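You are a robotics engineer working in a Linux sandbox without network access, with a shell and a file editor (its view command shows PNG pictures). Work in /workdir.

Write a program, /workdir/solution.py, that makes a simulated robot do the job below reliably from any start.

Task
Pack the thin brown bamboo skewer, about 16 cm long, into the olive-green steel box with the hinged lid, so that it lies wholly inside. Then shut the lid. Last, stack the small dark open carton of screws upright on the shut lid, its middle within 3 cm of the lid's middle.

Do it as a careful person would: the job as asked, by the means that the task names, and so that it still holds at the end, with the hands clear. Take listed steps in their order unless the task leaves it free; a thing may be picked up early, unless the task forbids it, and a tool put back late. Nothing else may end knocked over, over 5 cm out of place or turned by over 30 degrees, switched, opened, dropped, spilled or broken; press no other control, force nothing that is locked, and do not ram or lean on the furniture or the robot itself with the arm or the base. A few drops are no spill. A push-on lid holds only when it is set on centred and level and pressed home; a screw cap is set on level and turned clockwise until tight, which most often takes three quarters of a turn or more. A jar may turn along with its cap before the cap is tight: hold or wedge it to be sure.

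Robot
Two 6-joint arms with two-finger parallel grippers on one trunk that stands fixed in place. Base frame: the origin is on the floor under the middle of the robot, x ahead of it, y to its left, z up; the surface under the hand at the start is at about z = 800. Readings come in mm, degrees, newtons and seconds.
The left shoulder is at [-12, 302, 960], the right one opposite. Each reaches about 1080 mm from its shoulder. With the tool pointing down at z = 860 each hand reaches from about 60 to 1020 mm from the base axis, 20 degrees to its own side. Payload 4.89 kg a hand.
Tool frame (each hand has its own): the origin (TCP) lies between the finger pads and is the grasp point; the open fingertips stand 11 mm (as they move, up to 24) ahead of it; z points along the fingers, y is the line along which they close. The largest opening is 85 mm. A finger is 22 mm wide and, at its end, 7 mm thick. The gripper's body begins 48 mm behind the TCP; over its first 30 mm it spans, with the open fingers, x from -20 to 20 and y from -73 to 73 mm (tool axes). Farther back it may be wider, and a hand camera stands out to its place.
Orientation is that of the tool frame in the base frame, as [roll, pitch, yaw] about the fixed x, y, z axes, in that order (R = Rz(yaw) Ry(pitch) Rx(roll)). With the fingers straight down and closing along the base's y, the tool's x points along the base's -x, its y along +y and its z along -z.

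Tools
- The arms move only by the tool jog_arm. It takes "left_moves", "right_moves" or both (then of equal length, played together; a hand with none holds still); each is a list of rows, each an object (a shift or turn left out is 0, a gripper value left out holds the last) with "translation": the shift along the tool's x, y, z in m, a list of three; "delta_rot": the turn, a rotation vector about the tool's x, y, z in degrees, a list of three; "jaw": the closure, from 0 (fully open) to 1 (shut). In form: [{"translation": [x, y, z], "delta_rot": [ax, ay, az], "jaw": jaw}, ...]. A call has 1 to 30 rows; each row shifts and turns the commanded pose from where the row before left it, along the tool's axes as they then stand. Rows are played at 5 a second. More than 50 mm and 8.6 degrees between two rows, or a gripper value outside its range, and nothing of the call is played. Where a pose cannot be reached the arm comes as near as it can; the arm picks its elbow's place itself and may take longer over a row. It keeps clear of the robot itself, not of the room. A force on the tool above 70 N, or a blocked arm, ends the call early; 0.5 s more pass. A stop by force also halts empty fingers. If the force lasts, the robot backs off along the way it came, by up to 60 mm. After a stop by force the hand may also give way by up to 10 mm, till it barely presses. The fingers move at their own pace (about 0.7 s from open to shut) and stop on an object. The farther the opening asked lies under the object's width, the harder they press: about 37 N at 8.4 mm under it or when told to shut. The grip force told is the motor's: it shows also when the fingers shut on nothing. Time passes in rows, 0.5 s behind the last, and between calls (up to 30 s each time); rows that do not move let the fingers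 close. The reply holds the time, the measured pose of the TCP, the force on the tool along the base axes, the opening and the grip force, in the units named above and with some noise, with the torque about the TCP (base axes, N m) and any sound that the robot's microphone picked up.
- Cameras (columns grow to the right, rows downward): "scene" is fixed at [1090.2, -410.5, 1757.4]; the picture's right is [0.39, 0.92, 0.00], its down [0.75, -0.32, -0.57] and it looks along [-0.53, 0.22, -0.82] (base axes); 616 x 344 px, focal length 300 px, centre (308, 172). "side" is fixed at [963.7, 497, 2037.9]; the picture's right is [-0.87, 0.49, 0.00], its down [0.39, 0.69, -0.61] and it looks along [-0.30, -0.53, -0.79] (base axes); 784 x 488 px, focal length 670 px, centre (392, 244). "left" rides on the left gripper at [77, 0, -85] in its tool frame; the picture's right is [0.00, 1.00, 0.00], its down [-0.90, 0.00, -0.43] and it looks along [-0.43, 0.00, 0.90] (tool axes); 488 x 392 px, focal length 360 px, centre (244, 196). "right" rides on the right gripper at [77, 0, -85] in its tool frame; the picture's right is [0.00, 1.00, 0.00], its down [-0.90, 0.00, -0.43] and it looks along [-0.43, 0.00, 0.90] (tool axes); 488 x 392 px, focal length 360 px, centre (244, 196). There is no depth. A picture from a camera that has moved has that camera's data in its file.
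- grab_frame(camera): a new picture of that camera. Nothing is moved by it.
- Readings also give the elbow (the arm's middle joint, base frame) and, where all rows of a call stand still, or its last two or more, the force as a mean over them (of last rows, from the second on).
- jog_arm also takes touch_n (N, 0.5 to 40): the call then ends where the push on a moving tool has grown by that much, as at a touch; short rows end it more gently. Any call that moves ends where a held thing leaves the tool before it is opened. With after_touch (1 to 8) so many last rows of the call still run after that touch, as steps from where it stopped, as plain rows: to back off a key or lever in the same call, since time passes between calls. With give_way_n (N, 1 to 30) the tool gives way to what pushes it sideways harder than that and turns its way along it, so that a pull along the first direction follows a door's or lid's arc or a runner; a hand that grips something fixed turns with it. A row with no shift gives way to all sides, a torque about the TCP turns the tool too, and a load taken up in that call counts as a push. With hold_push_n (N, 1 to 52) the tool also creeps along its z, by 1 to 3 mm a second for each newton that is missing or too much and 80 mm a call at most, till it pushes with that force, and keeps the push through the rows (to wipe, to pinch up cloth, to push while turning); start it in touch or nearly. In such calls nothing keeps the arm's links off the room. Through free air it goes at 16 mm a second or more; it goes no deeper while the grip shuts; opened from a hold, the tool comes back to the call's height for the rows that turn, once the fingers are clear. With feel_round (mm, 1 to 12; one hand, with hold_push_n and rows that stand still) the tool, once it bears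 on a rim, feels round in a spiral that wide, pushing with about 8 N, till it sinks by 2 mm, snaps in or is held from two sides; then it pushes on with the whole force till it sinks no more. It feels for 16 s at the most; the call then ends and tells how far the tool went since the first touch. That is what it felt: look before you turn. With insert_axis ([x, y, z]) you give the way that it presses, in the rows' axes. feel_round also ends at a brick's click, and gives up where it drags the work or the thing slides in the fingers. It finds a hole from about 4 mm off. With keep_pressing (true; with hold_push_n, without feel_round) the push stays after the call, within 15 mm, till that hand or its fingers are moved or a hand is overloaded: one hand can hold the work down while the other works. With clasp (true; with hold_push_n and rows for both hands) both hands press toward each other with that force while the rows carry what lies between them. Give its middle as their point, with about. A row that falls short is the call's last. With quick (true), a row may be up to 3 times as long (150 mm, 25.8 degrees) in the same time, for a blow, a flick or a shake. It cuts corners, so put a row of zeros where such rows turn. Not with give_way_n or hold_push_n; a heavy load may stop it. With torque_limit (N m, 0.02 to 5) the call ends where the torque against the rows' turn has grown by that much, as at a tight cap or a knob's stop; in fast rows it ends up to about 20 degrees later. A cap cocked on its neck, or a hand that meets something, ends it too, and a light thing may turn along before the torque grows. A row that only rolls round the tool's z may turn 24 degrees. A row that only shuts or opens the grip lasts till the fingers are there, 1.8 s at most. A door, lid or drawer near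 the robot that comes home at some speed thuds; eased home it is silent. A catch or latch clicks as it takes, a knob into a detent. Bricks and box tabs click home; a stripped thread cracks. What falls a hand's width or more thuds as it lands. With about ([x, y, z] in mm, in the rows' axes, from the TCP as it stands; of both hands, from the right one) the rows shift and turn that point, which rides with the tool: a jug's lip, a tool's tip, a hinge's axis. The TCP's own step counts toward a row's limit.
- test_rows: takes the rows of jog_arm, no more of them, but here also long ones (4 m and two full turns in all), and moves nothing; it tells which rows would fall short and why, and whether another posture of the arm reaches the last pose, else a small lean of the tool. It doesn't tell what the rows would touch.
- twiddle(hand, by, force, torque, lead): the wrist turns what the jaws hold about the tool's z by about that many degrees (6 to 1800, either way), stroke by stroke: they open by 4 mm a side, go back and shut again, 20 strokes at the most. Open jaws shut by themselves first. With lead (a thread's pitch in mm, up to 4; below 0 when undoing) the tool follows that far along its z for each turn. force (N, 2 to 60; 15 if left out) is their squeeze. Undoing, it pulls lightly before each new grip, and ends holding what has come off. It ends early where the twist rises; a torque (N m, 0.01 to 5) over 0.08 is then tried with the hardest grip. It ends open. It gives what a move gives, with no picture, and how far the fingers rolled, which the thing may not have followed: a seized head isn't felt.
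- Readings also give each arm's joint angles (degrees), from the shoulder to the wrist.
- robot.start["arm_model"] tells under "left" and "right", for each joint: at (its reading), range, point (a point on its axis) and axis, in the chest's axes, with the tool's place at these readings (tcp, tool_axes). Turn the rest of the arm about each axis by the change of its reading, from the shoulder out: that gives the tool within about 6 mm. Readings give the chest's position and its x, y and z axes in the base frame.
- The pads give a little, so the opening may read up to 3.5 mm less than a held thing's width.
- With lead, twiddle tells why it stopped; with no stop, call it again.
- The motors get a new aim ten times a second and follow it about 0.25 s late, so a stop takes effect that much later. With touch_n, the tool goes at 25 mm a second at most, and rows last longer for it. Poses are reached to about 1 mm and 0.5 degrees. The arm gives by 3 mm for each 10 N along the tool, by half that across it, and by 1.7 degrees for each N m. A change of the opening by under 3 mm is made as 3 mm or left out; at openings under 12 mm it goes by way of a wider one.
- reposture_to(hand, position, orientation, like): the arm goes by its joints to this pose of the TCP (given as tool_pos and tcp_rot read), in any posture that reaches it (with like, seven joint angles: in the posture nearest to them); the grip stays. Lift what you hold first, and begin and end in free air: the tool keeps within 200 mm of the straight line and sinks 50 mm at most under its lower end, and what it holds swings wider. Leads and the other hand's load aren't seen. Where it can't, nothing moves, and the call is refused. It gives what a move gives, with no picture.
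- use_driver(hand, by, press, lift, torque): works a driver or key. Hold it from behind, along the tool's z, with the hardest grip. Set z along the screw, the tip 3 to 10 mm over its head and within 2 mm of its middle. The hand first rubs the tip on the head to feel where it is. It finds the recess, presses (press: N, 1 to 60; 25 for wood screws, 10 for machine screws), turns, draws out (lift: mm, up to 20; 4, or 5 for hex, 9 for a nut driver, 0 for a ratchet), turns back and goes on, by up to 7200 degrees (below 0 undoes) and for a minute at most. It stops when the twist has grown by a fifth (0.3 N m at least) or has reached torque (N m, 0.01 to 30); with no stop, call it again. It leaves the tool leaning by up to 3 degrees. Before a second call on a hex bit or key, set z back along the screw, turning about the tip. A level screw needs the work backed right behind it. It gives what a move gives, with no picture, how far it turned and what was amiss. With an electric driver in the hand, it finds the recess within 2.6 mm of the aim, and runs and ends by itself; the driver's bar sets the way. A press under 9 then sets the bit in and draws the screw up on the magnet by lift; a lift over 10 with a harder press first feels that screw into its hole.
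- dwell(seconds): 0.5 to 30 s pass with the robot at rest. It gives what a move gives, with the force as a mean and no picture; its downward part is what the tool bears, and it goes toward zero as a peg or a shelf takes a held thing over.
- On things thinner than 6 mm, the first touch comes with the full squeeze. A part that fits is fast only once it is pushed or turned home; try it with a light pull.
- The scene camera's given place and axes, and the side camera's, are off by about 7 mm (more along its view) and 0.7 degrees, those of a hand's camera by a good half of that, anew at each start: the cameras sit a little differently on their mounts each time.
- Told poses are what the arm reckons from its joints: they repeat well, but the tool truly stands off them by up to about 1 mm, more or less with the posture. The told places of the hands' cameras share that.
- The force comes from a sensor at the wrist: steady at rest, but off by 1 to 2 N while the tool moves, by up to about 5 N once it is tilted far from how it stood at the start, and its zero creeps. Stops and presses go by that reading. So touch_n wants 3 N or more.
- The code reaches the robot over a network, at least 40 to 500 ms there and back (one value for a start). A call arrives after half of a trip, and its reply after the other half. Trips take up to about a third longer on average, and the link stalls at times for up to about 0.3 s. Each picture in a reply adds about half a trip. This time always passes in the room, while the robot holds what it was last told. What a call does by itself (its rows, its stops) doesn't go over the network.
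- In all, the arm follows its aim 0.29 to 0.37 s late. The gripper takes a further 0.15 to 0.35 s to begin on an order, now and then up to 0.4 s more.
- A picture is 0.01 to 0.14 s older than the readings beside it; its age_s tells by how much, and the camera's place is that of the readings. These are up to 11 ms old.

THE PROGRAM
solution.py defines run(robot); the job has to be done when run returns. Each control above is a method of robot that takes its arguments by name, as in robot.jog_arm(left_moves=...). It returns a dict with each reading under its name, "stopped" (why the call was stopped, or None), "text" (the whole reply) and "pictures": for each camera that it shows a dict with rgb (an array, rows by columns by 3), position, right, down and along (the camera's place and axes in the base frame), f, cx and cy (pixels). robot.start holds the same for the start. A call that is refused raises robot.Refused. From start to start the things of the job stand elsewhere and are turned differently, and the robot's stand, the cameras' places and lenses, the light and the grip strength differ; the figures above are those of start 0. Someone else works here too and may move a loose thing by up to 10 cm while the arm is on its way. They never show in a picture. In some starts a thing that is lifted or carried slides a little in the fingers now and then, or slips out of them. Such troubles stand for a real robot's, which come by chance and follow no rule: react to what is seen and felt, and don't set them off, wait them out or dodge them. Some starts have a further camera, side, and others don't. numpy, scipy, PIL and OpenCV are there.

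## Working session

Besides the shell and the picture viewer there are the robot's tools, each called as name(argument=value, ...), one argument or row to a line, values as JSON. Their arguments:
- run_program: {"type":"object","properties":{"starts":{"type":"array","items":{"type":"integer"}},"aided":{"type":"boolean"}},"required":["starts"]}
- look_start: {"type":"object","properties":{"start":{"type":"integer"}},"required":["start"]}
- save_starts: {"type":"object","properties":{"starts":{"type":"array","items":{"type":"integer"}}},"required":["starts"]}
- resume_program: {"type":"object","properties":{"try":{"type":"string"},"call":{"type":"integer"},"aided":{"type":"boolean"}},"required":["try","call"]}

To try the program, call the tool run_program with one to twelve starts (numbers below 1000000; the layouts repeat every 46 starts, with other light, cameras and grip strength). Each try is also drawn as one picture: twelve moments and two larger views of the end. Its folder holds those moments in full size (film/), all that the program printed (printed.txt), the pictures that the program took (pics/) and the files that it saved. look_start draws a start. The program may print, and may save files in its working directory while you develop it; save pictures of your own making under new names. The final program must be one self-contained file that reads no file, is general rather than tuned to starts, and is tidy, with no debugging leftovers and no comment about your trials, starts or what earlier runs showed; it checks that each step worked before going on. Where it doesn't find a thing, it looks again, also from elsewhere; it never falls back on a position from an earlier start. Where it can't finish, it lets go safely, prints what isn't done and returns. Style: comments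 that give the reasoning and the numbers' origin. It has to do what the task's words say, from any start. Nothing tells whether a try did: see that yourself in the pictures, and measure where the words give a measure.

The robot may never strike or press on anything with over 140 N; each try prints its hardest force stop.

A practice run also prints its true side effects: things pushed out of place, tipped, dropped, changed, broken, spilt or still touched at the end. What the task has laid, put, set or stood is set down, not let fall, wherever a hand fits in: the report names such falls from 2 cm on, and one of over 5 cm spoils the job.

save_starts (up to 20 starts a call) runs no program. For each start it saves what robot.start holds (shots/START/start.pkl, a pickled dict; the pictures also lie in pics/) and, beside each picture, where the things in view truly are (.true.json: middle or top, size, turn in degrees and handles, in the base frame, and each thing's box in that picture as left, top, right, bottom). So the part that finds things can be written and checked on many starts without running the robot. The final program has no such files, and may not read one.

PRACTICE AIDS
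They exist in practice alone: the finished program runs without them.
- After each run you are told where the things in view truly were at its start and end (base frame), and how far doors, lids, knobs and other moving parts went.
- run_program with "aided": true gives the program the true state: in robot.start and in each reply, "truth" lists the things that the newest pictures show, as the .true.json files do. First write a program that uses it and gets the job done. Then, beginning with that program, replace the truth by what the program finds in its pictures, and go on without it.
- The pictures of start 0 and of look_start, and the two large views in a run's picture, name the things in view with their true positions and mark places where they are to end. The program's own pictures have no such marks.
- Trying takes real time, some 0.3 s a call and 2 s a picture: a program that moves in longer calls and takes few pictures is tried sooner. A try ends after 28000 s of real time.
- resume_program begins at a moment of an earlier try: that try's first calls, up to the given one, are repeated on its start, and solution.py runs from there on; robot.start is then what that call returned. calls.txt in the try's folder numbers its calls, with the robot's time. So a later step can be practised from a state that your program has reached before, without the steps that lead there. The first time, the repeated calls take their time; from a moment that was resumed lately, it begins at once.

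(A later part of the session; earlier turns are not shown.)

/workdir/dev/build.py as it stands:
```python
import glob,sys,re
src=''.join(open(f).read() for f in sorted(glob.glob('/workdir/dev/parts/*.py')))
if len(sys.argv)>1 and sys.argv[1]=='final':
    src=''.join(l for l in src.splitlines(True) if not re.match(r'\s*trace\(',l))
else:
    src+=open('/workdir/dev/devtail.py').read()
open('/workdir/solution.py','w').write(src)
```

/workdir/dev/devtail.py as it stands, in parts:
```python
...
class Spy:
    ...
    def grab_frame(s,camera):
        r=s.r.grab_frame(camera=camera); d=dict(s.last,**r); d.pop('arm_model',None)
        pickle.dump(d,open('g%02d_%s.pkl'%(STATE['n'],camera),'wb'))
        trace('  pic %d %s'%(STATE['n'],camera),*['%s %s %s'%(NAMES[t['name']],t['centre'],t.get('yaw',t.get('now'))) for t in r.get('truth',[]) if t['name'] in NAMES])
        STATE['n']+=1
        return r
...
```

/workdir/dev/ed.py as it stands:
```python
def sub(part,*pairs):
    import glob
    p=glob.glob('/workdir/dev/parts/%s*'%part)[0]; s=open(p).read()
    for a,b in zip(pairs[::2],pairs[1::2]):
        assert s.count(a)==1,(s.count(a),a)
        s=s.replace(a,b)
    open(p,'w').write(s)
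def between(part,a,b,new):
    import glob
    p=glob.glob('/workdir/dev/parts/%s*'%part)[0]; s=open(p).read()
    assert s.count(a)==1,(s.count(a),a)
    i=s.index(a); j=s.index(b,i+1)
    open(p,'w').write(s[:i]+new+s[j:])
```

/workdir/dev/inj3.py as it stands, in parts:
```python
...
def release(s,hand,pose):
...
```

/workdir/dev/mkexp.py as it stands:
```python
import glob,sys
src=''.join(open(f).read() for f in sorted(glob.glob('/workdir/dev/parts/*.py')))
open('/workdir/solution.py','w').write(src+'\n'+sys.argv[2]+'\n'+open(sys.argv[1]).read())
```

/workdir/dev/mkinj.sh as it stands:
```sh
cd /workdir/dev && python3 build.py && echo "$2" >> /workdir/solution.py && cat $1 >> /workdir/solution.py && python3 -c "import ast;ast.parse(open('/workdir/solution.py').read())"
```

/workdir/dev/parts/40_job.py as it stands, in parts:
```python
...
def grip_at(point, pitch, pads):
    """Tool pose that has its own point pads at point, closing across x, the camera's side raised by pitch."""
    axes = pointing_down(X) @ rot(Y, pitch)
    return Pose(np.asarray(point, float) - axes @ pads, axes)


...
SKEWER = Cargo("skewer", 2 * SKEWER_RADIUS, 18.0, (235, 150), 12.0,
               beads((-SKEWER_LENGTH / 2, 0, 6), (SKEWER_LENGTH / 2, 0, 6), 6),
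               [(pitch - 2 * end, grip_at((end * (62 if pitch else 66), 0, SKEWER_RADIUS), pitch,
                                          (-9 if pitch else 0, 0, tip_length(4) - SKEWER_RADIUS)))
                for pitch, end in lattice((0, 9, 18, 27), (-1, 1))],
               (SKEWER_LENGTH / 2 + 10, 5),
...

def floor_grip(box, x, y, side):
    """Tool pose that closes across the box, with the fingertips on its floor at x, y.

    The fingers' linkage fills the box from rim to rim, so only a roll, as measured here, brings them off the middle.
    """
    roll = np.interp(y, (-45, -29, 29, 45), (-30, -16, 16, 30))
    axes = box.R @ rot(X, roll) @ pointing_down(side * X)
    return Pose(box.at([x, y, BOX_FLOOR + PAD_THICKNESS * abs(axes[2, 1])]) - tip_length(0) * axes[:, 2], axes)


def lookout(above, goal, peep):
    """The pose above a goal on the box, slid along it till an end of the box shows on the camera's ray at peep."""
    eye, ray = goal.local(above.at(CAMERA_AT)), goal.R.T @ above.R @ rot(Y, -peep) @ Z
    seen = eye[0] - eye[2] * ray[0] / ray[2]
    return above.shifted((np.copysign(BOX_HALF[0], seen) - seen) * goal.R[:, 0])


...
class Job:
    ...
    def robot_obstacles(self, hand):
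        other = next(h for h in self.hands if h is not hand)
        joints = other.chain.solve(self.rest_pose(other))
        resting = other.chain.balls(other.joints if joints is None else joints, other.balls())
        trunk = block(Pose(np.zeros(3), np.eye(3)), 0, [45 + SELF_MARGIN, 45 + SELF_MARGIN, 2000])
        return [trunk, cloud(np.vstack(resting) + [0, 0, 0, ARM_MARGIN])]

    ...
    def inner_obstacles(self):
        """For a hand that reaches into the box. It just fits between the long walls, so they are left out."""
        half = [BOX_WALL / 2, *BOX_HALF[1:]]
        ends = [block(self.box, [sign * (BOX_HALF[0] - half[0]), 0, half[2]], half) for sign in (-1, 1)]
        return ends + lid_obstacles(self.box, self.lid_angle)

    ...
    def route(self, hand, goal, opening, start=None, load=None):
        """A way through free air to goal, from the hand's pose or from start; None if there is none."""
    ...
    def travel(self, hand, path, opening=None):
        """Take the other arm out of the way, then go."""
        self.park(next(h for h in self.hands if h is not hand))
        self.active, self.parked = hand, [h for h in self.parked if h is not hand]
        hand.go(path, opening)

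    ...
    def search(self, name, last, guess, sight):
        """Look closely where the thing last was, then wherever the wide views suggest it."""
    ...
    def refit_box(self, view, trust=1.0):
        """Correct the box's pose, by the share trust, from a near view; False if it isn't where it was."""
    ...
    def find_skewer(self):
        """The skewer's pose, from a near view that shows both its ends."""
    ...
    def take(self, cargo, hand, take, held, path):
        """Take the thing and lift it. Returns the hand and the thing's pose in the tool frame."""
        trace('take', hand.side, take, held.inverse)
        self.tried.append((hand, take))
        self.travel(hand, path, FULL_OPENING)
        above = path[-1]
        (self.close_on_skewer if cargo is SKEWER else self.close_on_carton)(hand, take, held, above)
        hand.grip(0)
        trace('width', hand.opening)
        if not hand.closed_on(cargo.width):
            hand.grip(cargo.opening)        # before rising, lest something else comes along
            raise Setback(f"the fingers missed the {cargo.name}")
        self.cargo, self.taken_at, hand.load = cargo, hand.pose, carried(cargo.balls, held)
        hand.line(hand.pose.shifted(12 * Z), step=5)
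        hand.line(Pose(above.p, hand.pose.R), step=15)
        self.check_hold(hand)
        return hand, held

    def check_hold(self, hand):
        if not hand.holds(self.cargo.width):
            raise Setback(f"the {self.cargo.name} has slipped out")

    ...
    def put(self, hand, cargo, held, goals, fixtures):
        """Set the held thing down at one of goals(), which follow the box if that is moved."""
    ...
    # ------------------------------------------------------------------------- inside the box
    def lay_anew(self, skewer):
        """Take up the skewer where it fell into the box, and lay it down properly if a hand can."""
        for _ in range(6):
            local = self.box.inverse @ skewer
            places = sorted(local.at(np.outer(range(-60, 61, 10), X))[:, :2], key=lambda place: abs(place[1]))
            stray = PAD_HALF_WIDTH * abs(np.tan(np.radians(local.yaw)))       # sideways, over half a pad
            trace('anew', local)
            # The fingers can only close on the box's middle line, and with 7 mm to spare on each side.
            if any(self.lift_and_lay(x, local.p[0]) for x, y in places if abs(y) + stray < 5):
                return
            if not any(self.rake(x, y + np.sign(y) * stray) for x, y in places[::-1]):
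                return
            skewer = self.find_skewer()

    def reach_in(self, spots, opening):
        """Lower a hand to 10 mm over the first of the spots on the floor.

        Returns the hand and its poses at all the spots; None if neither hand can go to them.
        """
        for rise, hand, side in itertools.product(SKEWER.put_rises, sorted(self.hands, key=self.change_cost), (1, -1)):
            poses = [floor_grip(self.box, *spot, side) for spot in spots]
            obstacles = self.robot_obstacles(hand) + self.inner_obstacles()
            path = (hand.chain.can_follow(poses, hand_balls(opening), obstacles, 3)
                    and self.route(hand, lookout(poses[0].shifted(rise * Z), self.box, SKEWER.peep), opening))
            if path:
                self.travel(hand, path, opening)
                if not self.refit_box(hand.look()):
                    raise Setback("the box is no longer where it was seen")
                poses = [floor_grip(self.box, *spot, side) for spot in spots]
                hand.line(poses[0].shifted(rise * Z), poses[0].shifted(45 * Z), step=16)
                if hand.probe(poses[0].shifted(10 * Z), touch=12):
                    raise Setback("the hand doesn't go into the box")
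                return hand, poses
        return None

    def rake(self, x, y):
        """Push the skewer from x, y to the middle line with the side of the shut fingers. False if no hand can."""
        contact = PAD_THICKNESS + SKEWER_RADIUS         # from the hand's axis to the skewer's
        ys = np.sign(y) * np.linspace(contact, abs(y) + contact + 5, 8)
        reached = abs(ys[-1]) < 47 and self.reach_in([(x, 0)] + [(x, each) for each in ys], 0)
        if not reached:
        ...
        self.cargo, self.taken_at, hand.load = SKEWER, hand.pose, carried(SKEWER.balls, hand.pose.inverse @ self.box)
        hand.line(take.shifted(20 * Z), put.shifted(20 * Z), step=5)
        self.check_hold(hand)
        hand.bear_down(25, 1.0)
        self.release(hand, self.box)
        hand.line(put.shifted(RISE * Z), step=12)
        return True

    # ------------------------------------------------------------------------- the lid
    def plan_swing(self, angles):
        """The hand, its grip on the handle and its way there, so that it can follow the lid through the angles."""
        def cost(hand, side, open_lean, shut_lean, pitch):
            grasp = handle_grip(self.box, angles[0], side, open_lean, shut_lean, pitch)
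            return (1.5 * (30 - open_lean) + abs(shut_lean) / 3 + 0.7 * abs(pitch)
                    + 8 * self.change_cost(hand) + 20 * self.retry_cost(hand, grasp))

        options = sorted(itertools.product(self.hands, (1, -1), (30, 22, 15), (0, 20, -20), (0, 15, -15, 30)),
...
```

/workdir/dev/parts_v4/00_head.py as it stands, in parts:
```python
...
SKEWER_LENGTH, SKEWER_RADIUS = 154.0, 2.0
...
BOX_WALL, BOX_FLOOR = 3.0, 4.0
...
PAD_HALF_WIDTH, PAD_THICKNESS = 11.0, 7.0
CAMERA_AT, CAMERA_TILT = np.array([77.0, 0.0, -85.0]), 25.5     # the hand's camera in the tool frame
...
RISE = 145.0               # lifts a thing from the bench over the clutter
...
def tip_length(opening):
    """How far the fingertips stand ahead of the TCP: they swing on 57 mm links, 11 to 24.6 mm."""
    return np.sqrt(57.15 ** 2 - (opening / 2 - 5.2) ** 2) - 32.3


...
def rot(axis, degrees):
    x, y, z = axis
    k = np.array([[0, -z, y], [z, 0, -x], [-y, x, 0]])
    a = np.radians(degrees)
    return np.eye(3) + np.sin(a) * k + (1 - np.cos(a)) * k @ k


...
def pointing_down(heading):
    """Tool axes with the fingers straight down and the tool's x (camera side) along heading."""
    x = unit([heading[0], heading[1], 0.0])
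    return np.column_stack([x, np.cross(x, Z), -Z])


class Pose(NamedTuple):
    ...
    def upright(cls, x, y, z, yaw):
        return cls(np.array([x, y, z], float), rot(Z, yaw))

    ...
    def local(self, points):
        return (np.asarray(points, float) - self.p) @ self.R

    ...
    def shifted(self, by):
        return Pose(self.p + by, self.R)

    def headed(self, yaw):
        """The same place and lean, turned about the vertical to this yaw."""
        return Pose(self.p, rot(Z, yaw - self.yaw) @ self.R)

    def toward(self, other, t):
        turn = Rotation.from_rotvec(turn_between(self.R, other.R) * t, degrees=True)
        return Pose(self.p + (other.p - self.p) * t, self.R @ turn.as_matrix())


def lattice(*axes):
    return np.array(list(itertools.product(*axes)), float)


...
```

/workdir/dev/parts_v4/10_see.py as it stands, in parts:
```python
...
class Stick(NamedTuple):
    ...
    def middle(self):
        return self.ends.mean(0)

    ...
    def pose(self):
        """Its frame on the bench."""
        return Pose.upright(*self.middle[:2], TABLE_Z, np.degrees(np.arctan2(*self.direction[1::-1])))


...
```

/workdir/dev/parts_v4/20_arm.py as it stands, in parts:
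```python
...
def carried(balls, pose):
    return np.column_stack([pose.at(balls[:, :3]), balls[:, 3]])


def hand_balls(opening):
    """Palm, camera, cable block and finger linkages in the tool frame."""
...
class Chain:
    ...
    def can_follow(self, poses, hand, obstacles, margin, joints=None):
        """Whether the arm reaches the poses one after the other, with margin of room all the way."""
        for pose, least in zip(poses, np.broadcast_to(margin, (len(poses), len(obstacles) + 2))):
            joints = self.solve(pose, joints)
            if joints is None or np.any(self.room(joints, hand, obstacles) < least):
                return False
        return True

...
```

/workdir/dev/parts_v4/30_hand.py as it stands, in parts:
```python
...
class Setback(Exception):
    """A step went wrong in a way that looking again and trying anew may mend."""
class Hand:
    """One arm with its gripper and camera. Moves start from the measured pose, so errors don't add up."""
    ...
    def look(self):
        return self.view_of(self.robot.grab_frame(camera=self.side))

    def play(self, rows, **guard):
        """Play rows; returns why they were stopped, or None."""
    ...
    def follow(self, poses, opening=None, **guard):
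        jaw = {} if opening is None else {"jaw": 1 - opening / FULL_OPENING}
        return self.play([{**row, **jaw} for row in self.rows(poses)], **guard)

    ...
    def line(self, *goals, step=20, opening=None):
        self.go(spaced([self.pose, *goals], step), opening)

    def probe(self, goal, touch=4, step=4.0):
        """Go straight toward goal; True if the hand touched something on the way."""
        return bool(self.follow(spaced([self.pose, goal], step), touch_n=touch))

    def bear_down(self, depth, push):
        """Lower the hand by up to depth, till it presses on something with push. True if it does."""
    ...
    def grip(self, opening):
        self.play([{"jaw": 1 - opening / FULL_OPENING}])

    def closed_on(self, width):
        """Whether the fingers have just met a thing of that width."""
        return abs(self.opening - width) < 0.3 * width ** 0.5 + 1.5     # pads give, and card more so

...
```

```bash
cd /workdir; grep -v "  pic " runs/066_start30/log.txt | grep -n -B9 -A6 -iE '!!.*(force|70)' | cut -c1-260 | head -50
```

```text
98-731.5 width 0.00 [22.69273113  0.23335781 31.5       ] [0.3 0.  7.9]
99-733.0    !! [] stopped in row 3 (left hand): the held thing left the tool; the commanded pose is now the measured one
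100-746.0 box (528.5 437.2 800.0|0 0 -9.9) 0.99 105.00
101-752.2 sticks [[(528.6 436.8 800.0|0 0 -9.2) 154 [True True]] [(377.1 446.2 800.0|0 0 91.1) 58 [True True]]]
102-752.2 refit (527.6 437.2 800.0|0 0 -10.1) 1.00 105.00
103-752.2 TRUE sk [-3. -1.  6.] yaw 1  box err [-0.4  0.1] -0.1
104-752.2 anew (1.0 -0.2 0.0|0 0 1.0)
105-759.9 refit (528.3 436.2 800.0|0 0 -9.3) 1.00 105.00
106-802.7 pinch left 11.04 [12.18249317  0.82690638 32.1       ] [-2.7 -0.4 10. ]
107:804.5    !! [] stopped in row 1 (left hand): the force on the tool passed its limit at 70 N (the readings are from after the stop); the commanded pose is now the measured one
108-804.5 width 0.00 [12.39600995  0.76049415 31.8       ] [-3.  -0.4  9.4]
109-805.9    !! [] stopped in row 3 (left hand): the held thing left the tool; the commanded pose is now the measured one
110-805.9 cpu 25.00
```

```bash
cd /workdir/dev; cat > exp8.py <<'EOF'

def trace(*a): pass
Hand.view_of=lambda s,r:None
def run(robot):
    hand=Hand(robot,"left")
    def tr():
        T={t['name']:t for t in robot.grab_frame(camera='scene').get('truth',[])}
        b=T['steel battery box']; k=T.get('long bamboo skewer')
        return Pose.upright(*b['centre'][:2],800,b['yaw']),k
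    def st(): return 'w%.1f z%.1f f%.1f|'%(hand.opening,hand.pose.p[2]-800,hand.force[2])
    R0=hand.pose.R; box,k=tr(); box=box.headed(-10.4)
    side=1 if R0[:,0]@box.R[:,0]>0 else -1
    hand.line(hand.pose.shifted(10*Z),step=5)
    for stages,push,dy in CASES:
        box,k=tr(); 
        take=floor_grip(box,-30,0,side).shifted(dy*box.R[:,1])
        hand.line(take.shifted(10*Z),step=8,opening=18)
        out='%s push %s dy %s: '%(stages,push,dy)
        try:
            for opening in stages:
                hand.grip(opening); out+='g '+st()
                r=hand.play([{}]*8,hold_push_n=push); out+=st()+(r or '')
            r=hand.play([{'jaw':1}]); out+=' shut '+st()+(r or '')
            if hand.opening<2: hand.grip(14)
            hand.line(hand.pose.shifted(15*Z),step=5); out+=' up '+st()
            box,k=tr(); out+=' %s'%(k and k['foot_top_z'])
            if hand.opening<6: hand.bear_down(20,1.0); hand.follow([hand.pose.shifted(1.5*Z)]); hand.grip(14)
        except Setback as e: out+=str(e); hand.grip(14)
        print(out)
        hand.line(take.shifted(12*Z),step=5)
    hand.line(hand.pose.shifted(100*Z))
EOF
python3 mkexp.py exp8.py "CASES=[((18,12,8),6,0),((18,12,8),3,0),((18,12),6,0),((18,13,9),6,2),((18,12,8),10,-2),((18,12,8),6,-2)]"
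```

```text
(no output)
```

resume_program(
  try="060_start30",
  call=24,
  aided=true,
)

```text
start 30: the program ran to its end; ended at 212 s after 79 calls; force stops 0; side effects: none; picture: runs/067_start30/film.png
truly, at the start (base frame, mm): long bamboo skewer middle [896.0, -34.0, 802.0], turned -51.0 degrees; steel battery box middle [527.0, 434.0, 842.0], turned -10.0 degrees; battery box lid middle [542.0, 516.0, 949.0], turned to 105.0 degrees (shut 0.0, open 105.0); box of wood screws middle [495.0, -47.0, 826.0], turned -90.0 degrees; beeper switch middle [679.0, 610.0, 840.0], slid to 0.0 (shut 0.0, open 10.0); arming switch middle [679.0, 520.0, 840.0], slid to 0.0 (shut 0.0, open 10.0); throttle stick middle [714.0, 603.0, 849.0], turned to -26.0 degrees (shut -26.0, open 26.0); pitch stick middle [723.0, 517.0, 851.0], turned to 0.0 degrees (shut -26.0, open 26.0); radio power switch middle [727.0, 565.0, 840.0], slid to 0.0 (shut 0.0, open 10.0)
truly, at the end (base frame, mm): long bamboo skewer middle [529.0, 436.0, 806.0], turned -9.0 degrees; steel battery box middle [526.0, 430.0, 842.0], turned -10.0 degrees; battery box lid middle [540.0, 512.0, 949.0], turned to 105.0 degrees (shut 0.0, open 105.0); box of wood screws middle [495.0, -47.0, 826.0], turned -90.0 degrees; flight battery middle [685.0, 300.0, 814.0], turned -90.0 degrees; radio transmitter middle [719.0, 560.0, 818.0], turned -90.0 degrees; red lead of the blue battery middle [696.0, 224.0, 804.0]; black lead of the blue battery middle [706.0, 225.0, 803.0]; blue battery plug middle [685.0, 171.0, 804.0], turned 0.0 degrees; circuit board middle [665.0, 730.0, 804.0], turned -90.0 degrees; flight camera middle [868.0, 307.0, 842.0], turned to 17.0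 degrees (shut 0.0, open 50.0); stubby screwdriver middle [560.0, 820.0, 816.0], turned -110.0 degrees; insulating tape middle [800.0, 700.0, 809.0], turned -90.0 degrees; front left propeller middle [859.0, 207.0, 835.0], turned -90.0 degrees; front left motor middle [859.0, 207.0, 827.0], turned to -0.0 degrees (shut 0.0, open 360.0); marker pen middle [430.0, 860.0, 809.0], turned -80.0 degrees
truly, parts that move: battery box lid turns from 0 (shut) to 105 (open) degrees: 105 at the start, 104.9 to 105 on the way, 105 at the end; beeper switch slides from 0 (shut) to 10 (open) mm: 0 at the start, 0 to 0 on the way, 0 at the end; arming switch slides from 0 (shut) to 10 (open) mm: 0 at the start, 0 to 0 on the way, 0 at the end; throttle stick turns from -26 (shut) to 26 (open) degrees: -26 at the start, -26 to -26 on the way, -26 at the end; pitch stick turns from -26 (shut) to 26 (open) degrees: 0 at the start, 0 to 0 on the way, 0 at the end; radio power switch slides from 0 (shut) to 10 (open) mm: 0 at the start, 0 to 0 on the way, 0 at the end; flight camera turns from 0 (shut) to 50 (open) degrees: 17 at the start, 17 to 17 on the way, 17 at the end; front left motor turns from 0 (shut) to 360 (open) degrees: -0 at the start, -0 to -0 on the way, -0 at the end
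(18, 12, 8) push 6 dy 0: g w18.0 z38.4 f0.1|w18.0 z31.9 f7.8|g w11.2 z30.6 f4.4|w11.2 z30.6 f6.8|g w7.5 z30.1 f4.0|w7.5 z30.1 f6.5| shut w0.0 z31.7 f8.9| up w13.9 z42.7 f-0.2| [803.0, 809.0]
(18, 12, 8) push 3 dy 0: g w18.0 z38.8 f0.2|w18.0 z32.9 f1.7|g w11.9 z32.8 f0.5|w11.9 z32.2 f3.5|g w8.2 z32.4 f3.1|w8.2 z32.4 f3.1| shut w0.0 z31.9 f3.2| up w13.9 z46.0 f0.0| [803.0, 809.0]
(18, 12) push 6 dy 0: g w18.0 z38.7 f0.1|w18.0 z31.8 f5.1|g w12.9 z31.6 f3.6|w11.9 z30.6 f6.0| shut w0.0 z31.5 f8.2| up w13.9 z43.1 f-0.3| [804.0, 808.0]
(18, 13, 9) push 6 dy 2: g w18.0 z38.1 f0.2|w18.0 z32.0 f5.2|g w11.9 z31.7 f5.2|w11.9 z31.5 f6.5|g w8.5 z31.2 f6.0|w8.5 z31.0 f5.3| shut w0.0 z31.5 f7.8| up w13.9 z43.7 f-0.5| [804.0, 808.0]
(18, 12, 8) push 10 dy -2: g w18.0 z38.8 f-0.2|w18.0 z32.0 f11.3|g w12.2 z31.3 f7.2|w12.2 z30.9 f9.5|g w6.5 z29.9 f7.9|w6.5 z29.9 f10.4| shut w0.0 z31.3 f14.4| up w13.9 z40.7 f-0.2| [804.0, 808.0]
(18, 12, 8) push 6 dy -2: g w18.0 z39.4 f-0.1|w18.0 z32.2 f3.3|g w11.9 z31.9 f3.1|w11.9 z31.7 f4.7|g w8.2 z32.0 f5.2|w8.2 z32.0 f5.3| shut w0.0 z31.7 f5.0| up w13.9 z44.2 f-0.3| [803.0, 809.0]
```

```bash
cd /workdir/dev; cat > exp8.py <<'EOF'

def trace(*a): pass
Hand.view_of=lambda s,r:None
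def run(robot):
    hand=Hand(robot,"left")
    def tr():
        T={t['name']:t for t in robot.grab_frame(camera='scene').get('truth',[])}
        b=T['steel battery box']; k=T.get('long bamboo skewer')
        return Pose.upright(*b['centre'][:2],800,b['yaw']),k
    def st(): return 'w%.1f z%.1f f%.1f|'%(hand.opening,hand.pose.p[2]-800,hand.force[2])
    R0=hand.pose.R; box,k=tr()
    side=1 if R0[:,0]@box.R[:,0]>0 else -1
    def at(psi,z): 
        p=floor_grip(box,0,0,side).shifted(z*Z); return p.headed(p.yaw-side*psi)
    hand.line(hand.pose.shifted(25*Z),at(0,25),step=5)
    for psi in (25,32,38,45):
        box,k=tr()
        hand.line(at(psi,25),opening=32); home=at(psi,5); t=hand.probe(home)
        out='psi %d camera y %.0f %s %s'%(psi,box.local(hand.pose.at(CAMERA_AT))[1],t,st())
        for sign in (1,-1):
            t=hand.probe(home.shifted(sign*25*box.R[:,1]),touch=3,step=1)
            out+='  y %.1f (%s)'%(box.local(hand.pose.p)[1],t); hand.follow([home.toward(hand.pose,.5),home])
        print(out); hand.line(at(psi,25),step=8)
    for psi,opening in CASES:
        box,k=tr(); out='psi %s open %s sk %s %s: '%(psi,opening,box.local(k['centre']).round(),k['yaw']-box.yaw)
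        hand.line(at(psi,25),step=8,opening=opening); hand.line(at(psi,10),step=5)
        try:
            hand.bear_down(16,2.0); out+=st()
            r=hand.play([{'jaw':1}]); out+=' shut '+st()+(r or '')
            if hand.opening<2: hand.grip(14)
            hand.line(hand.pose.shifted(22*Z),step=5); out+=' up '+st()
            box,k=tr(); out+=' %s'%(k and (k['foot_top_z'],k['yaw']-box.yaw))
            if hand.opening<6:
                hand.line(at(0,22)); hand.bear_down(25,1.0); out+=' laid '+st(); hand.follow([hand.pose.shifted(1.5*Z)]); hand.grip(14)
        except Setback as e: out+=str(e); hand.grip(14)
        print(out)
        hand.line(hand.pose.shifted(22*Z),step=5)
    hand.line(hand.pose.shifted(100*Z))
EOF
python3 mkexp.py exp8.py "CASES=[(38,32),(38,32),(34,28),(42,34)]"
```

```text
(no output)
```

resume_program(
  try="060_start30",
  call=24,
  aided=true,
)

```text
start 30: the program crashed; ended at 139 s after 42 calls; force stops 0; side effects: skewer is still touched; picture: runs/068_start30/film.png
truly, at the start (base frame, mm): long bamboo skewer middle [896.0, -34.0, 802.0], turned -51.0 degrees; steel battery box middle [527.0, 434.0, 842.0], turned -10.0 degrees; battery box lid middle [542.0, 516.0, 949.0], turned to 105.0 degrees (shut 0.0, open 105.0); box of wood screws middle [495.0, -47.0, 826.0], turned -90.0 degrees; beeper switch middle [679.0, 610.0, 840.0], slid to 0.0 (shut 0.0, open 10.0); arming switch middle [679.0, 520.0, 840.0], slid to 0.0 (shut 0.0, open 10.0); throttle stick middle [714.0, 603.0, 849.0], turned to -26.0 degrees (shut -26.0, open 26.0); pitch stick middle [723.0, 517.0, 851.0], turned to 0.0 degrees (shut -26.0, open 26.0); radio power switch middle [727.0, 565.0, 840.0], slid to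 0.0 (shut 0.0, open 10.0)
truly, at the end (base frame, mm): long bamboo skewer middle [526.0, 431.0, 827.0], turned 25.0 degrees; steel battery box middle [527.0, 431.0, 842.0], turned -13.0 degrees; battery box lid middle [545.0, 512.0, 949.0], turned to 105.0 degrees (shut 0.0, open 105.0); box of wood screws middle [495.0, -47.0, 826.0], turned -90.0 degrees; flight battery middle [685.0, 300.0, 814.0], turned -90.0 degrees; radio transmitter middle [719.0, 560.0, 818.0], turned -90.0 degrees; red lead of the blue battery middle [696.0, 224.0, 804.0]; black lead of the blue battery middle [706.0, 225.0, 803.0]; blue battery plug middle [685.0, 171.0, 804.0], turned 0.0 degrees; circuit board middle [665.0, 730.0, 804.0], turned -90.0 degrees; flight camera middle [868.0, 307.0, 842.0], turned to 17.0 degrees (shut 0.0, open 50.0); insulating tape middle [800.0, 700.0, 809.0], turned -90.0 degrees; front left propeller middle [859.0, 207.0, 835.0], turned -90.0 degrees; front left motor middle [859.0, 207.0, 827.0], turned to -0.0 degrees (shut 0.0, open 360.0); stubby screwdriver middle [560.0, 820.0, 816.0], turned -110.0 degrees; marker pen middle [430.0, 860.0, 809.0], turned -80.0 degrees
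truly, parts that move: battery box lid turns from 0 (shut) to 105 (open) degrees: 105 at the start, 105 to 105 on the way, 105 at the end; beeper switch slides from 0 (shut) to 10 (open) mm: 0 at the start, 0 to 0 on the way, 0 at the end; arming switch slides from 0 (shut) to 10 (open) mm: 0 at the start, 0 to 0 on the way, 0 at the end; throttle stick turns from -26 (shut) to 26 (open) degrees: -26 at the start, -26 to -26 on the way, -26 at the end; pitch stick turns from -26 (shut) to 26 (open) degrees: 0 at the start, 0 to 0 on the way, 0 at the end; radio power switch slides from 0 (shut) to 10 (open) mm: 0 at the start, 0 to 0 on the way, 0 at the end; flight camera turns from 0 (shut) to 50 (open) degrees: 17 at the start, 17 to 17 on the way, 17 at the end; front left motor turns from 0 (shut) to 360 (open) degrees: -0 at the start, -0 to -0 on the way, -0 at the end
psi 25 camera y -32 True w32.0 z35.6 f1.0|  y 1.4 (True)  y -0.8 (True)
psi 32 camera y -41 False w32.0 z33.3 f0.5|  y 3.2 (True)  y -1.2 (True)
psi 38 camera y -47 False w32.0 z33.5 f0.1|  y 4.9 (True)  y -2.1 (True)
psi 45 camera y -54 False w32.0 z34.2 f0.5|  y 8.9 (True)  y -8.1 (True)
Traceback (most recent call last):
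  File "solution.py", line 1641, in run
    box,k=tr(); out+=' %s'%(k and (k['foot_top_z'],k['yaw']-box.yaw))
                     ~~~~~^^~~~~~~~~~~~~~~~~~~~~~~~~~~~~~~~~~~~~~~~~~
TypeError: not all arguments converted during string formatting
```

```bash
cd /workdir/dev; python3 - <<'EOF'
s=open('exp8.py').read()
i=s.index("    for psi in (25,32"); j=s.index("    for psi,opening in CASES")
s=s[:i]+s[j:]
s=s.replace("out+=' %s'%(k and (k['foot_top_z'],k['yaw']-box.yaw))","out+=' '+str(k and (k['foot_top_z'],round(k['yaw']-box.yaw),box.p[:2]))")
s=s.replace("for psi,opening in CASES:","for psi,opening,dx,dy in CASES:\n        OFF[:]=dx,dy")
s=s.replace("floor_grip(box,0,0,side).shifted(z*Z)","floor_grip(box,0,0,side).shifted(box.R@[*OFF,z])")
s=s.replace("def run(robot):","OFF=[0,0]\ndef run(robot):")
s=s.replace("hand.line(at(0,22));","OFF[:]=0,0; hand.line(at(0,22));")
s=s.replace("out='psi %s open %s sk %s %s: '%(psi,opening,","out='psi %s open %s %s sk %s %.0f: '%(psi,opening,OFF,")
open('exp8.py','w').write(s)
EOF
python3 mkexp.py exp8.py "CASES=[(41,34,0,0),(41,34,6,0),(41,34,-6,3),(41,38,0,-3),(43,38,8,3),(39,34,-5,-3),(41,40,14,0)]"
```

```text
(no output)
```

resume_program(
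  try="060_start30",
  call=24,
  aided=true,
)

```text
start 30: the program ran to its end; ended at 278 s after 117 calls; force stops 0; side effects: none; picture: runs/069_start30/film.png
truly, at the start (base frame, mm): long bamboo skewer middle [896.0, -34.0, 802.0], turned -51.0 degrees; steel battery box middle [527.0, 434.0, 842.0], turned -10.0 degrees; battery box lid middle [542.0, 516.0, 949.0], turned to 105.0 degrees (shut 0.0, open 105.0); box of wood screws middle [495.0, -47.0, 826.0], turned -90.0 degrees; beeper switch middle [679.0, 610.0, 840.0], slid to 0.0 (shut 0.0, open 10.0); arming switch middle [679.0, 520.0, 840.0], slid to 0.0 (shut 0.0, open 10.0); throttle stick middle [714.0, 603.0, 849.0], turned to -26.0 degrees (shut -26.0, open 26.0); pitch stick middle [723.0, 517.0, 851.0], turned to 0.0 degrees (shut -26.0, open 26.0); radio power switch middle [727.0, 565.0, 840.0], slid to 0.0 (shut 0.0, open 10.0)
truly, at the end (base frame, mm): long bamboo skewer middle [507.0, 419.0, 806.0], turned -4.0 degrees; steel battery box middle [527.0, 418.0, 842.0], turned -5.0 degrees; battery box lid middle [534.0, 501.0, 949.0], turned to 105.0 degrees (shut 0.0, open 105.0); box of wood screws middle [495.0, -47.0, 826.0], turned -90.0 degrees; flight battery middle [685.0, 300.0, 814.0], turned -90.0 degrees; radio transmitter middle [719.0, 560.0, 818.0], turned -90.0 degrees; red lead of the blue battery middle [696.0, 224.0, 804.0]; black lead of the blue battery middle [706.0, 225.0, 803.0]; blue battery plug middle [685.0, 171.0, 804.0], turned 0.0 degrees; flight camera middle [868.0, 307.0, 842.0], turned to 17.0 degrees (shut 0.0, open 50.0); circuit board middle [665.0, 730.0, 804.0], turned -90.0 degrees; front left propeller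 middle [859.0, 207.0, 835.0], turned -90.0 degrees; front left motor middle [859.0, 207.0, 827.0], turned to -0.0 degrees (shut 0.0, open 360.0); insulating tape middle [800.0, 700.0, 809.0], turned -90.0 degrees; stubby screwdriver middle [560.0, 820.0, 816.0], turned -110.0 degrees
truly, parts that move: battery box lid turns from 0 (shut) to 105 (open) degrees: 105 at the start, 104.7 to 105 on the way, 105 at the end; beeper switch slides from 0 (shut) to 10 (open) mm: 0 at the start, 0 to 0 on the way, 0 at the end; arming switch slides from 0 (shut) to 10 (open) mm: 0 at the start, 0 to 0 on the way, 0 at the end; throttle stick turns from -26 (shut) to 26 (open) degrees: -26 at the start, -26 to -26 on the way, -26 at the end; pitch stick turns from -26 (shut) to 26 (open) degrees: 0 at the start, 0 to 0 on the way, 0 at the end; radio power switch slides from 0 (shut) to 10 (open) mm: 0 at the start, 0 to 0 on the way, 0 at the end; flight camera turns from 0 (shut) to 50 (open) degrees: 17 at the start, 17 to 17 on the way, 17 at the end; front left motor turns from 0 (shut) to 360 (open) degrees: -0 at the start, -0 to -0 on the way, -0 at the end
psi 41 open 34 [0, 0] sk [0. 0. 6.] -1: w34.0 z27.2 f2.7| shut w4.1 z28.2 f4.6| up w4.1 z48.5 f-0.1| ([823.0, 831.0], 41, array([527., 434.])) laid w4.1 z29.7 f2.2|
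psi 41 open 34 [6, 0] sk [-3.  0.  6.] 0: w34.0 z27.3 f2.6| shut w4.4 z28.2 f5.3| up w4.1 z48.4 f-0.3| ([823.0, 830.0], 41, array([527., 432.])) laid w4.1 z29.7 f4.2|
psi 41 open 34 [-6, 3] sk [-9.  0.  6.] 0: w34.0 z27.1 f3.1| shut w4.1 z28.0 f5.8| up w4.1 z48.4 f-0.3| ([824.0, 829.0], 41, array([527., 431.])) laid w4.1 z29.6 f2.7|
psi 41 open 38 [0, -3] sk [-3. -1.  6.] 0: w38.1 z26.8 f2.8| shut w4.4 z28.0 f5.9| up w4.1 z48.0 f-0.5| ([824.0, 829.0], 41, array([527., 430.])) laid w4.1 z30.2 f1.1|
psi 43 open 38 [8, 3] sk [-4. -1.  6.] 0: w38.1 z26.8 f2.4| shut w4.1 z28.0 f6.3| up w4.1 z47.9 f-0.4| ([823.0, 828.0], 41, array([528., 427.])) laid w4.1 z30.2 f1.6|
psi 39 open 34 [-5, -3] sk [-13.   0.   6.] 0: w34.0 z27.2 f2.9| shut w4.4 z28.2 f4.9| up w4.1 z48.3 f-0.6| ([824.0, 828.0], 39, array([528., 425.])) laid w4.1 z29.6 f2.7|
psi 41 open 40 [14, 0] sk [-9. -0.  6.] 0: w40.1 z26.7 f2.9| shut w4.4 z28.3 f6.6| up w4.1 z46.4 f-0.3| ([823.0, 829.0], 36, array([530., 418.])) laid w4.1 z30.2 f1.5|
```

```bash
cd /workdir/dev; cat > e29.py <<'EOF'
from ed import *
between('40','def floor_grip(box, x, y, side):','def lookout(above','''# Closing across the box, the fingers' linkage fills it from rim to rim, and the pads stay a millimetre
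# short of the floor. Turned this far, with the camera away from the lid, they bear on it, and the skewer
# still fits between the long walls as they swing it round. The opening spans a skewer that lies lengthwise.
DIAGONAL, DIAGONAL_OPENING = 41.0, 40.0


def floor_grip(box, x, y, yaw):
    """Tool pose with the fingertips on the box's floor at x, y. Only a roll, as measured, gets them off the middle."""
    roll = np.interp(y, (-45, -29, 29, 45), (-30, -16, 16, 30))
    axes = box.R @ rot(X, roll) @ pointing_down(rot(Z, yaw) @ X)
    return Pose(box.at([x, y, BOX_FLOOR + PAD_THICKNESS * abs(axes[2, 1])]) - tip_length(0) * axes[:, 2], axes)


''')
between('40','    def lay_anew(self, skewer):','    # ------------------------------------------------------------------------- the lid','''    def lay_anew(self, skewer):
        """Take up the skewer where it fell into the box and lay it down properly, if a hand can get at it."""
        for _ in range(6):
            local = self.box.inverse @ skewer
            trace('anew', local)
            if abs(local.p[1]) < 5:
                self.lift_and_lay(local)
                return
            # It is raked by its middle, or as near to that as the fingers get behind it.
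            places = local.at(np.outer(sorted(range(-60, 61, 15), key=abs), X))
            stray = PAD_HALF_WIDTH * abs(np.tan(np.radians(local.yaw)))       # sideways, over half a pad's width
            if not any(self.rake(x, y + np.sign(y) * stray) for x, y, _ in places if y * np.sign(local.p[1]) >= 5):
                return
            skewer = self.find_skewer()

    def reach_in(self, strokes, opening):
        """Lower a hand into the box, to 10 mm over the start of the first stroke that it can follow.

        A stroke is a list of places (x, y, yaw) on the floor. Returns the hand and its poses there, or None.
        """
        for stroke, rise, hand in itertools.product(strokes, SKEWER.put_rises, sorted(self.hands, key=self.change_cost)):
            poses = [floor_grip(self.box, *place) for place in stroke]
            obstacles = self.robot_obstacles(hand) + self.inner_obstacles()
            entry = [poses[0].shifted(height * Z) for height in (rise, 90, 45)]
            path = (hand.chain.can_follow(entry + poses, hand_balls(opening), obstacles, 3)
                    and self.route(hand, entry[0], opening))
            if path:
                self.travel(hand, path, opening)
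                if not self.refit_box(hand.look()):
                    raise Setback("the box is no longer where it was seen")
                poses = [floor_grip(self.box, *place) for place in stroke]
                hand.line(poses[0].shifted(rise * Z), poses[0].shifted(45 * Z), step=16)
                if hand.probe(poses[0].shifted(10 * Z), touch=12):
                    raise Setback("the hand doesn't go into the box")
                return hand, poses
        return None

    def rake(self, x, y):
        """Push the skewer from x, y to the middle line with the side of the shut fingers. False if no hand can."""
        contact = PAD_THICKNESS + SKEWER_RADIUS         # from the hand's axis to the skewer's
        ys = np.sign(y) * np.r_[0, np.linspace(contact, abs(y) + contact + 5, 8)]
        reached = abs(ys[-1]) < 48 and self.reach_in([lattice([x], ys, [yaw]) for yaw in (0, 180)], 0)
        if not reached:
            return False
        hand, (middle, *stroke) = reached
        trace('rake', hand.side, x, y)
        hand.follow([pose.shifted(10 * Z) for pose in stroke], touch_n=20)      # out over the skewer
        hand.bear_down(16, 2.0)
        trace('down', self.box.local(hand.pose.p), self.box.local(stroke[-1].p), hand.force)
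        # Lifted just off the floor, the tips push the skewer but don't drag the box along.
        rise = hand.pose.p[2] - stroke[-1].p[2] + 2.3
        hand.follow([pose.shifted(rise * Z) for pose in stroke[::-1]], touch_n=20)
        trace('raked', self.box.local(hand.pose.p), hand.force)
        hand.line(stroke[0].shifted(10 * Z), middle.shifted(25 * Z), middle.shifted(RISE * Z), step=10)
        return True

    def lift_and_lay(self, local):
        """Take the skewer, which has this pose in the box, by its middle and lay it along the box, if a hand can."""
        # The pads may be askew to it by a little more than DIAGONAL.
        turns = [(yaw, straight) for yaw, straight in ((-DIAGONAL, 0), (DIAGONAL - 180, -180))
                 if abs((yaw - local.yaw + 90) % 180 - 90) < DIAGONAL + 8]
        reached = self.reach_in([[(local.p[0], 0, yaw), (0, 0, straight)] for yaw, straight in turns], DIAGONAL_OPENING)
        if not reached:
            return
        hand, (take, put) = reached
        hand.bear_down(16, 2.0)
        trace('pinch', hand.side, self.box.local(hand.pose.p), hand.force)
        self.clasp(hand, SKEWER, grip_at(SKEWER_RADIUS * Z, 0, (tip_length(4) - SKEWER_RADIUS) * Z).inverse)
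        # At this height the hand has room to turn, and the skewer hasn't far to fall.
        hand.line(take.shifted(18 * Z), put.shifted(18 * Z), step=5)
        self.check_hold(hand)
        hand.bear_down(25, 1.0)
        self.release(hand, self.box)
        hand.line(put.shifted(RISE * Z), step=12)

''')
between('40','''        hand.grip(0)
        trace('width', hand.opening)
        if not hand.closed_on(cargo.width):''','''        hand.line(hand.pose.shifted(12 * Z), step=5)''','''        self.clasp(hand, cargo, held)
''')
sub('40','''    def check_hold(self, hand):
''','''    def clasp(self, hand, cargo, held):
        hand.grip(0)
        trace('width', hand.opening)
        if not hand.closed_on(cargo.width):
            hand.grip(cargo.opening)        # before rising, lest something else comes along
            raise Setback(f"the fingers missed the {cargo.name}")
        self.cargo, self.taken_at, hand.load = cargo, hand.pose, carried(cargo.balls, held)

    def check_hold(self, hand):
''')
EOF
python3 e29.py; awk 'length>120' parts/*.py
sh mkinj.sh inj3.py "SEED=1; N=6; YS=15; YAW=15; ONLY=True"
cd ../runs; python3 - <<'EOF'
import glob,re
n=0;ev=[]
for f in sorted(glob.glob('*/log.txt')):
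    L=open(f).read().split('\n'); w=None; n+=1
    for l in L:
        m=re.search(r' width ([\d.]+)',l)
        if m: w=float(m.group(1))
        if 'left the tool' in l and w and w>2: ev.append((f.split('/')[0],'carton' if w>50 else 'skewer' if w<6 else 'lid'))
import collections; print(n,collections.Counter(e[1] for e in ev)); print([e[0] for e in ev if e[1]=='carton'])
EOF
```

```text
        for stroke, rise, hand in itertools.product(strokes, SKEWER.put_rises, sorted(self.hands, key=self.change_cost)):
133 Counter({'skewer': 28, 'carton': 6})
['017_start31', '019_start21', '028_start25', '035_start105', '060_start50628', '060_start59847']
```

run_program(
  starts=[30,3],
  aided=true,
)

```text
start 30: the program ran to its end; ended at 563 s after 214 calls; force stops 0; side effects: skewer was dropped, not set down; long bamboo skewer was let fall 18 cm into its place; picture: runs/070_start30/film.png
truly, at the start (base frame, mm): long bamboo skewer middle [896.0, -34.0, 802.0], turned -51.0 degrees; steel battery box middle [527.0, 434.0, 842.0], turned -10.0 degrees; battery box lid middle [542.0, 516.0, 949.0], turned to 105.0 degrees (shut 0.0, open 105.0); box of wood screws middle [495.0, -47.0, 826.0], turned -90.0 degrees; beeper switch middle [679.0, 610.0, 840.0], slid to 0.0 (shut 0.0, open 10.0); arming switch middle [679.0, 520.0, 840.0], slid to 0.0 (shut 0.0, open 10.0); throttle stick middle [714.0, 603.0, 849.0], turned to -26.0 degrees (shut -26.0, open 26.0); pitch stick middle [723.0, 517.0, 851.0], turned to 0.0 degrees (shut -26.0, open 26.0); radio power switch middle [727.0, 565.0, 840.0], slid to 0.0 (shut 0.0, open 10.0)
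truly, at the end (base frame, mm): long bamboo skewer middle [527.0, 440.0, 806.0], turned -11.0 degrees; steel battery box middle [529.0, 440.0, 842.0], turned -11.0 degrees; battery box lid middle [545.0, 521.0, 949.0], turned to 105.0 degrees (shut 0.0, open 105.0); box of wood screws middle [495.0, -47.0, 826.0], turned -90.0 degrees
truly, parts that move: battery box lid turns from 0 (shut) to 105 (open) degrees: 105 at the start, 105 to 105 on the way, 105 at the end; beeper switch slides from 0 (shut) to 10 (open) mm: 0 at the start, 0 to 0 on the way, 0 at the end; arming switch slides from 0 (shut) to 10 (open) mm: 0 at the start, 0 to 0 on the way, 0 at the end; throttle stick turns from -26 (shut) to 26 (open) degrees: -26 at the start, -26 to -26 on the way, -26 at the end; pitch stick turns from -26 (shut) to 26 (open) degrees: 0 at the start, 0 to 0 on the way, 0 at the end; radio power switch slides from 0 (shut) to 10 (open) mm: 0 at the start, 0 to 0 on the way, 0 at the end; front left motor turns from 0 (shut) to 360 (open) degrees: -0 at the start, -0 to -0 on the way, -0 at the end; flight camera turns from 0 (shut) to 50 (open) degrees: 17 at the start, 17 to 17 on the way, 17 at the end
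Setback: injected drop.
Setback: injected drop.
Setback: injected drop.
Setback: injected drop.
Setback: injected drop.
Setback: injected drop.
Done: the skewer is packed, the lid shut and the carton stacked on it.

start 3: the program ran to its end; ended at 649 s after 284 calls; force stops 0; side effects: skewer was dropped, not set down; long bamboo skewer was let fall 21 cm into its place; picture: runs/070_start3/film.png
truly, at the start (base frame, mm): long bamboo skewer middle [946.0, -34.0, 802.0], turned -51.0 degrees; steel battery box middle [550.0, 212.0, 842.0], turned 6.0 degrees; battery box lid middle [542.0, 295.0, 949.0], turned to 105.0 degrees (shut 0.0, open 105.0); box of wood screws middle [494.0, -94.0, 826.0], turned -90.0 degrees; anticlockwise spare propeller middle [480.0, -460.0, 803.0], turned -96.0 degrees; clockwise spare propeller middle [540.0, -460.0, 803.0], turned -78.0 degrees; flight battery middle [640.0, -460.0, 814.0], turned -90.0 degrees; purple battery plug middle [640.0, -589.0, 804.0], turned 0.0 degrees; red lead of the purple battery middle [651.0, -536.0, 804.0]
truly, at the end (base frame, mm): long bamboo skewer middle [559.0, 211.0, 806.0], turned -174.0 degrees; steel battery box middle [551.0, 216.0, 842.0], turned 6.0 degrees; battery box lid middle [542.0, 298.0, 949.0], turned to 105.0 degrees (shut 0.0, open 105.0); box of wood screws middle [494.0, -94.0, 826.0], turned -90.0 degrees
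truly, parts that move: battery box lid turns from 0 (shut) to 105 (open) degrees: 105 at the start, 105 to 105 on the way, 105 at the end; front left motor turns from 0 (shut) to 360 (open) degrees: -0 at the start, -0 to -0 on the way, -0 at the end; rear left motor turns from 0 (shut) to 360 (open) degrees: 0 at the start, 0 to 0 on the way, 0 at the end; flight camera turns from 0 (shut) to 50 (open) degrees: 17 at the start, 17 to 17 on the way, 17 at the end; pitch stick turns from -26 (shut) to 26 (open) degrees: 0 at the start, 0 to 0 on the way, 0 at the end; quadcopter battery connector turns from -10 (shut) to 60 (open) degrees: -0 at the start, -0 to -0 on the way, -0 at the end; throttle stick turns from -26 (shut) to 26 (open) degrees: -26 at the start, -26 to -26 on the way, -26 at the end; arming switch slides from 0 (shut) to 10 (open) mm: 0 at the start, 0 to 0 on the way, 0 at the end
Setback: injected drop.
Setback: injected drop.
Setback: injected drop.
Setback: injected drop.
Setback: injected drop.
Done: the skewer is packed, the lid shut and the carton stacked on it.
```

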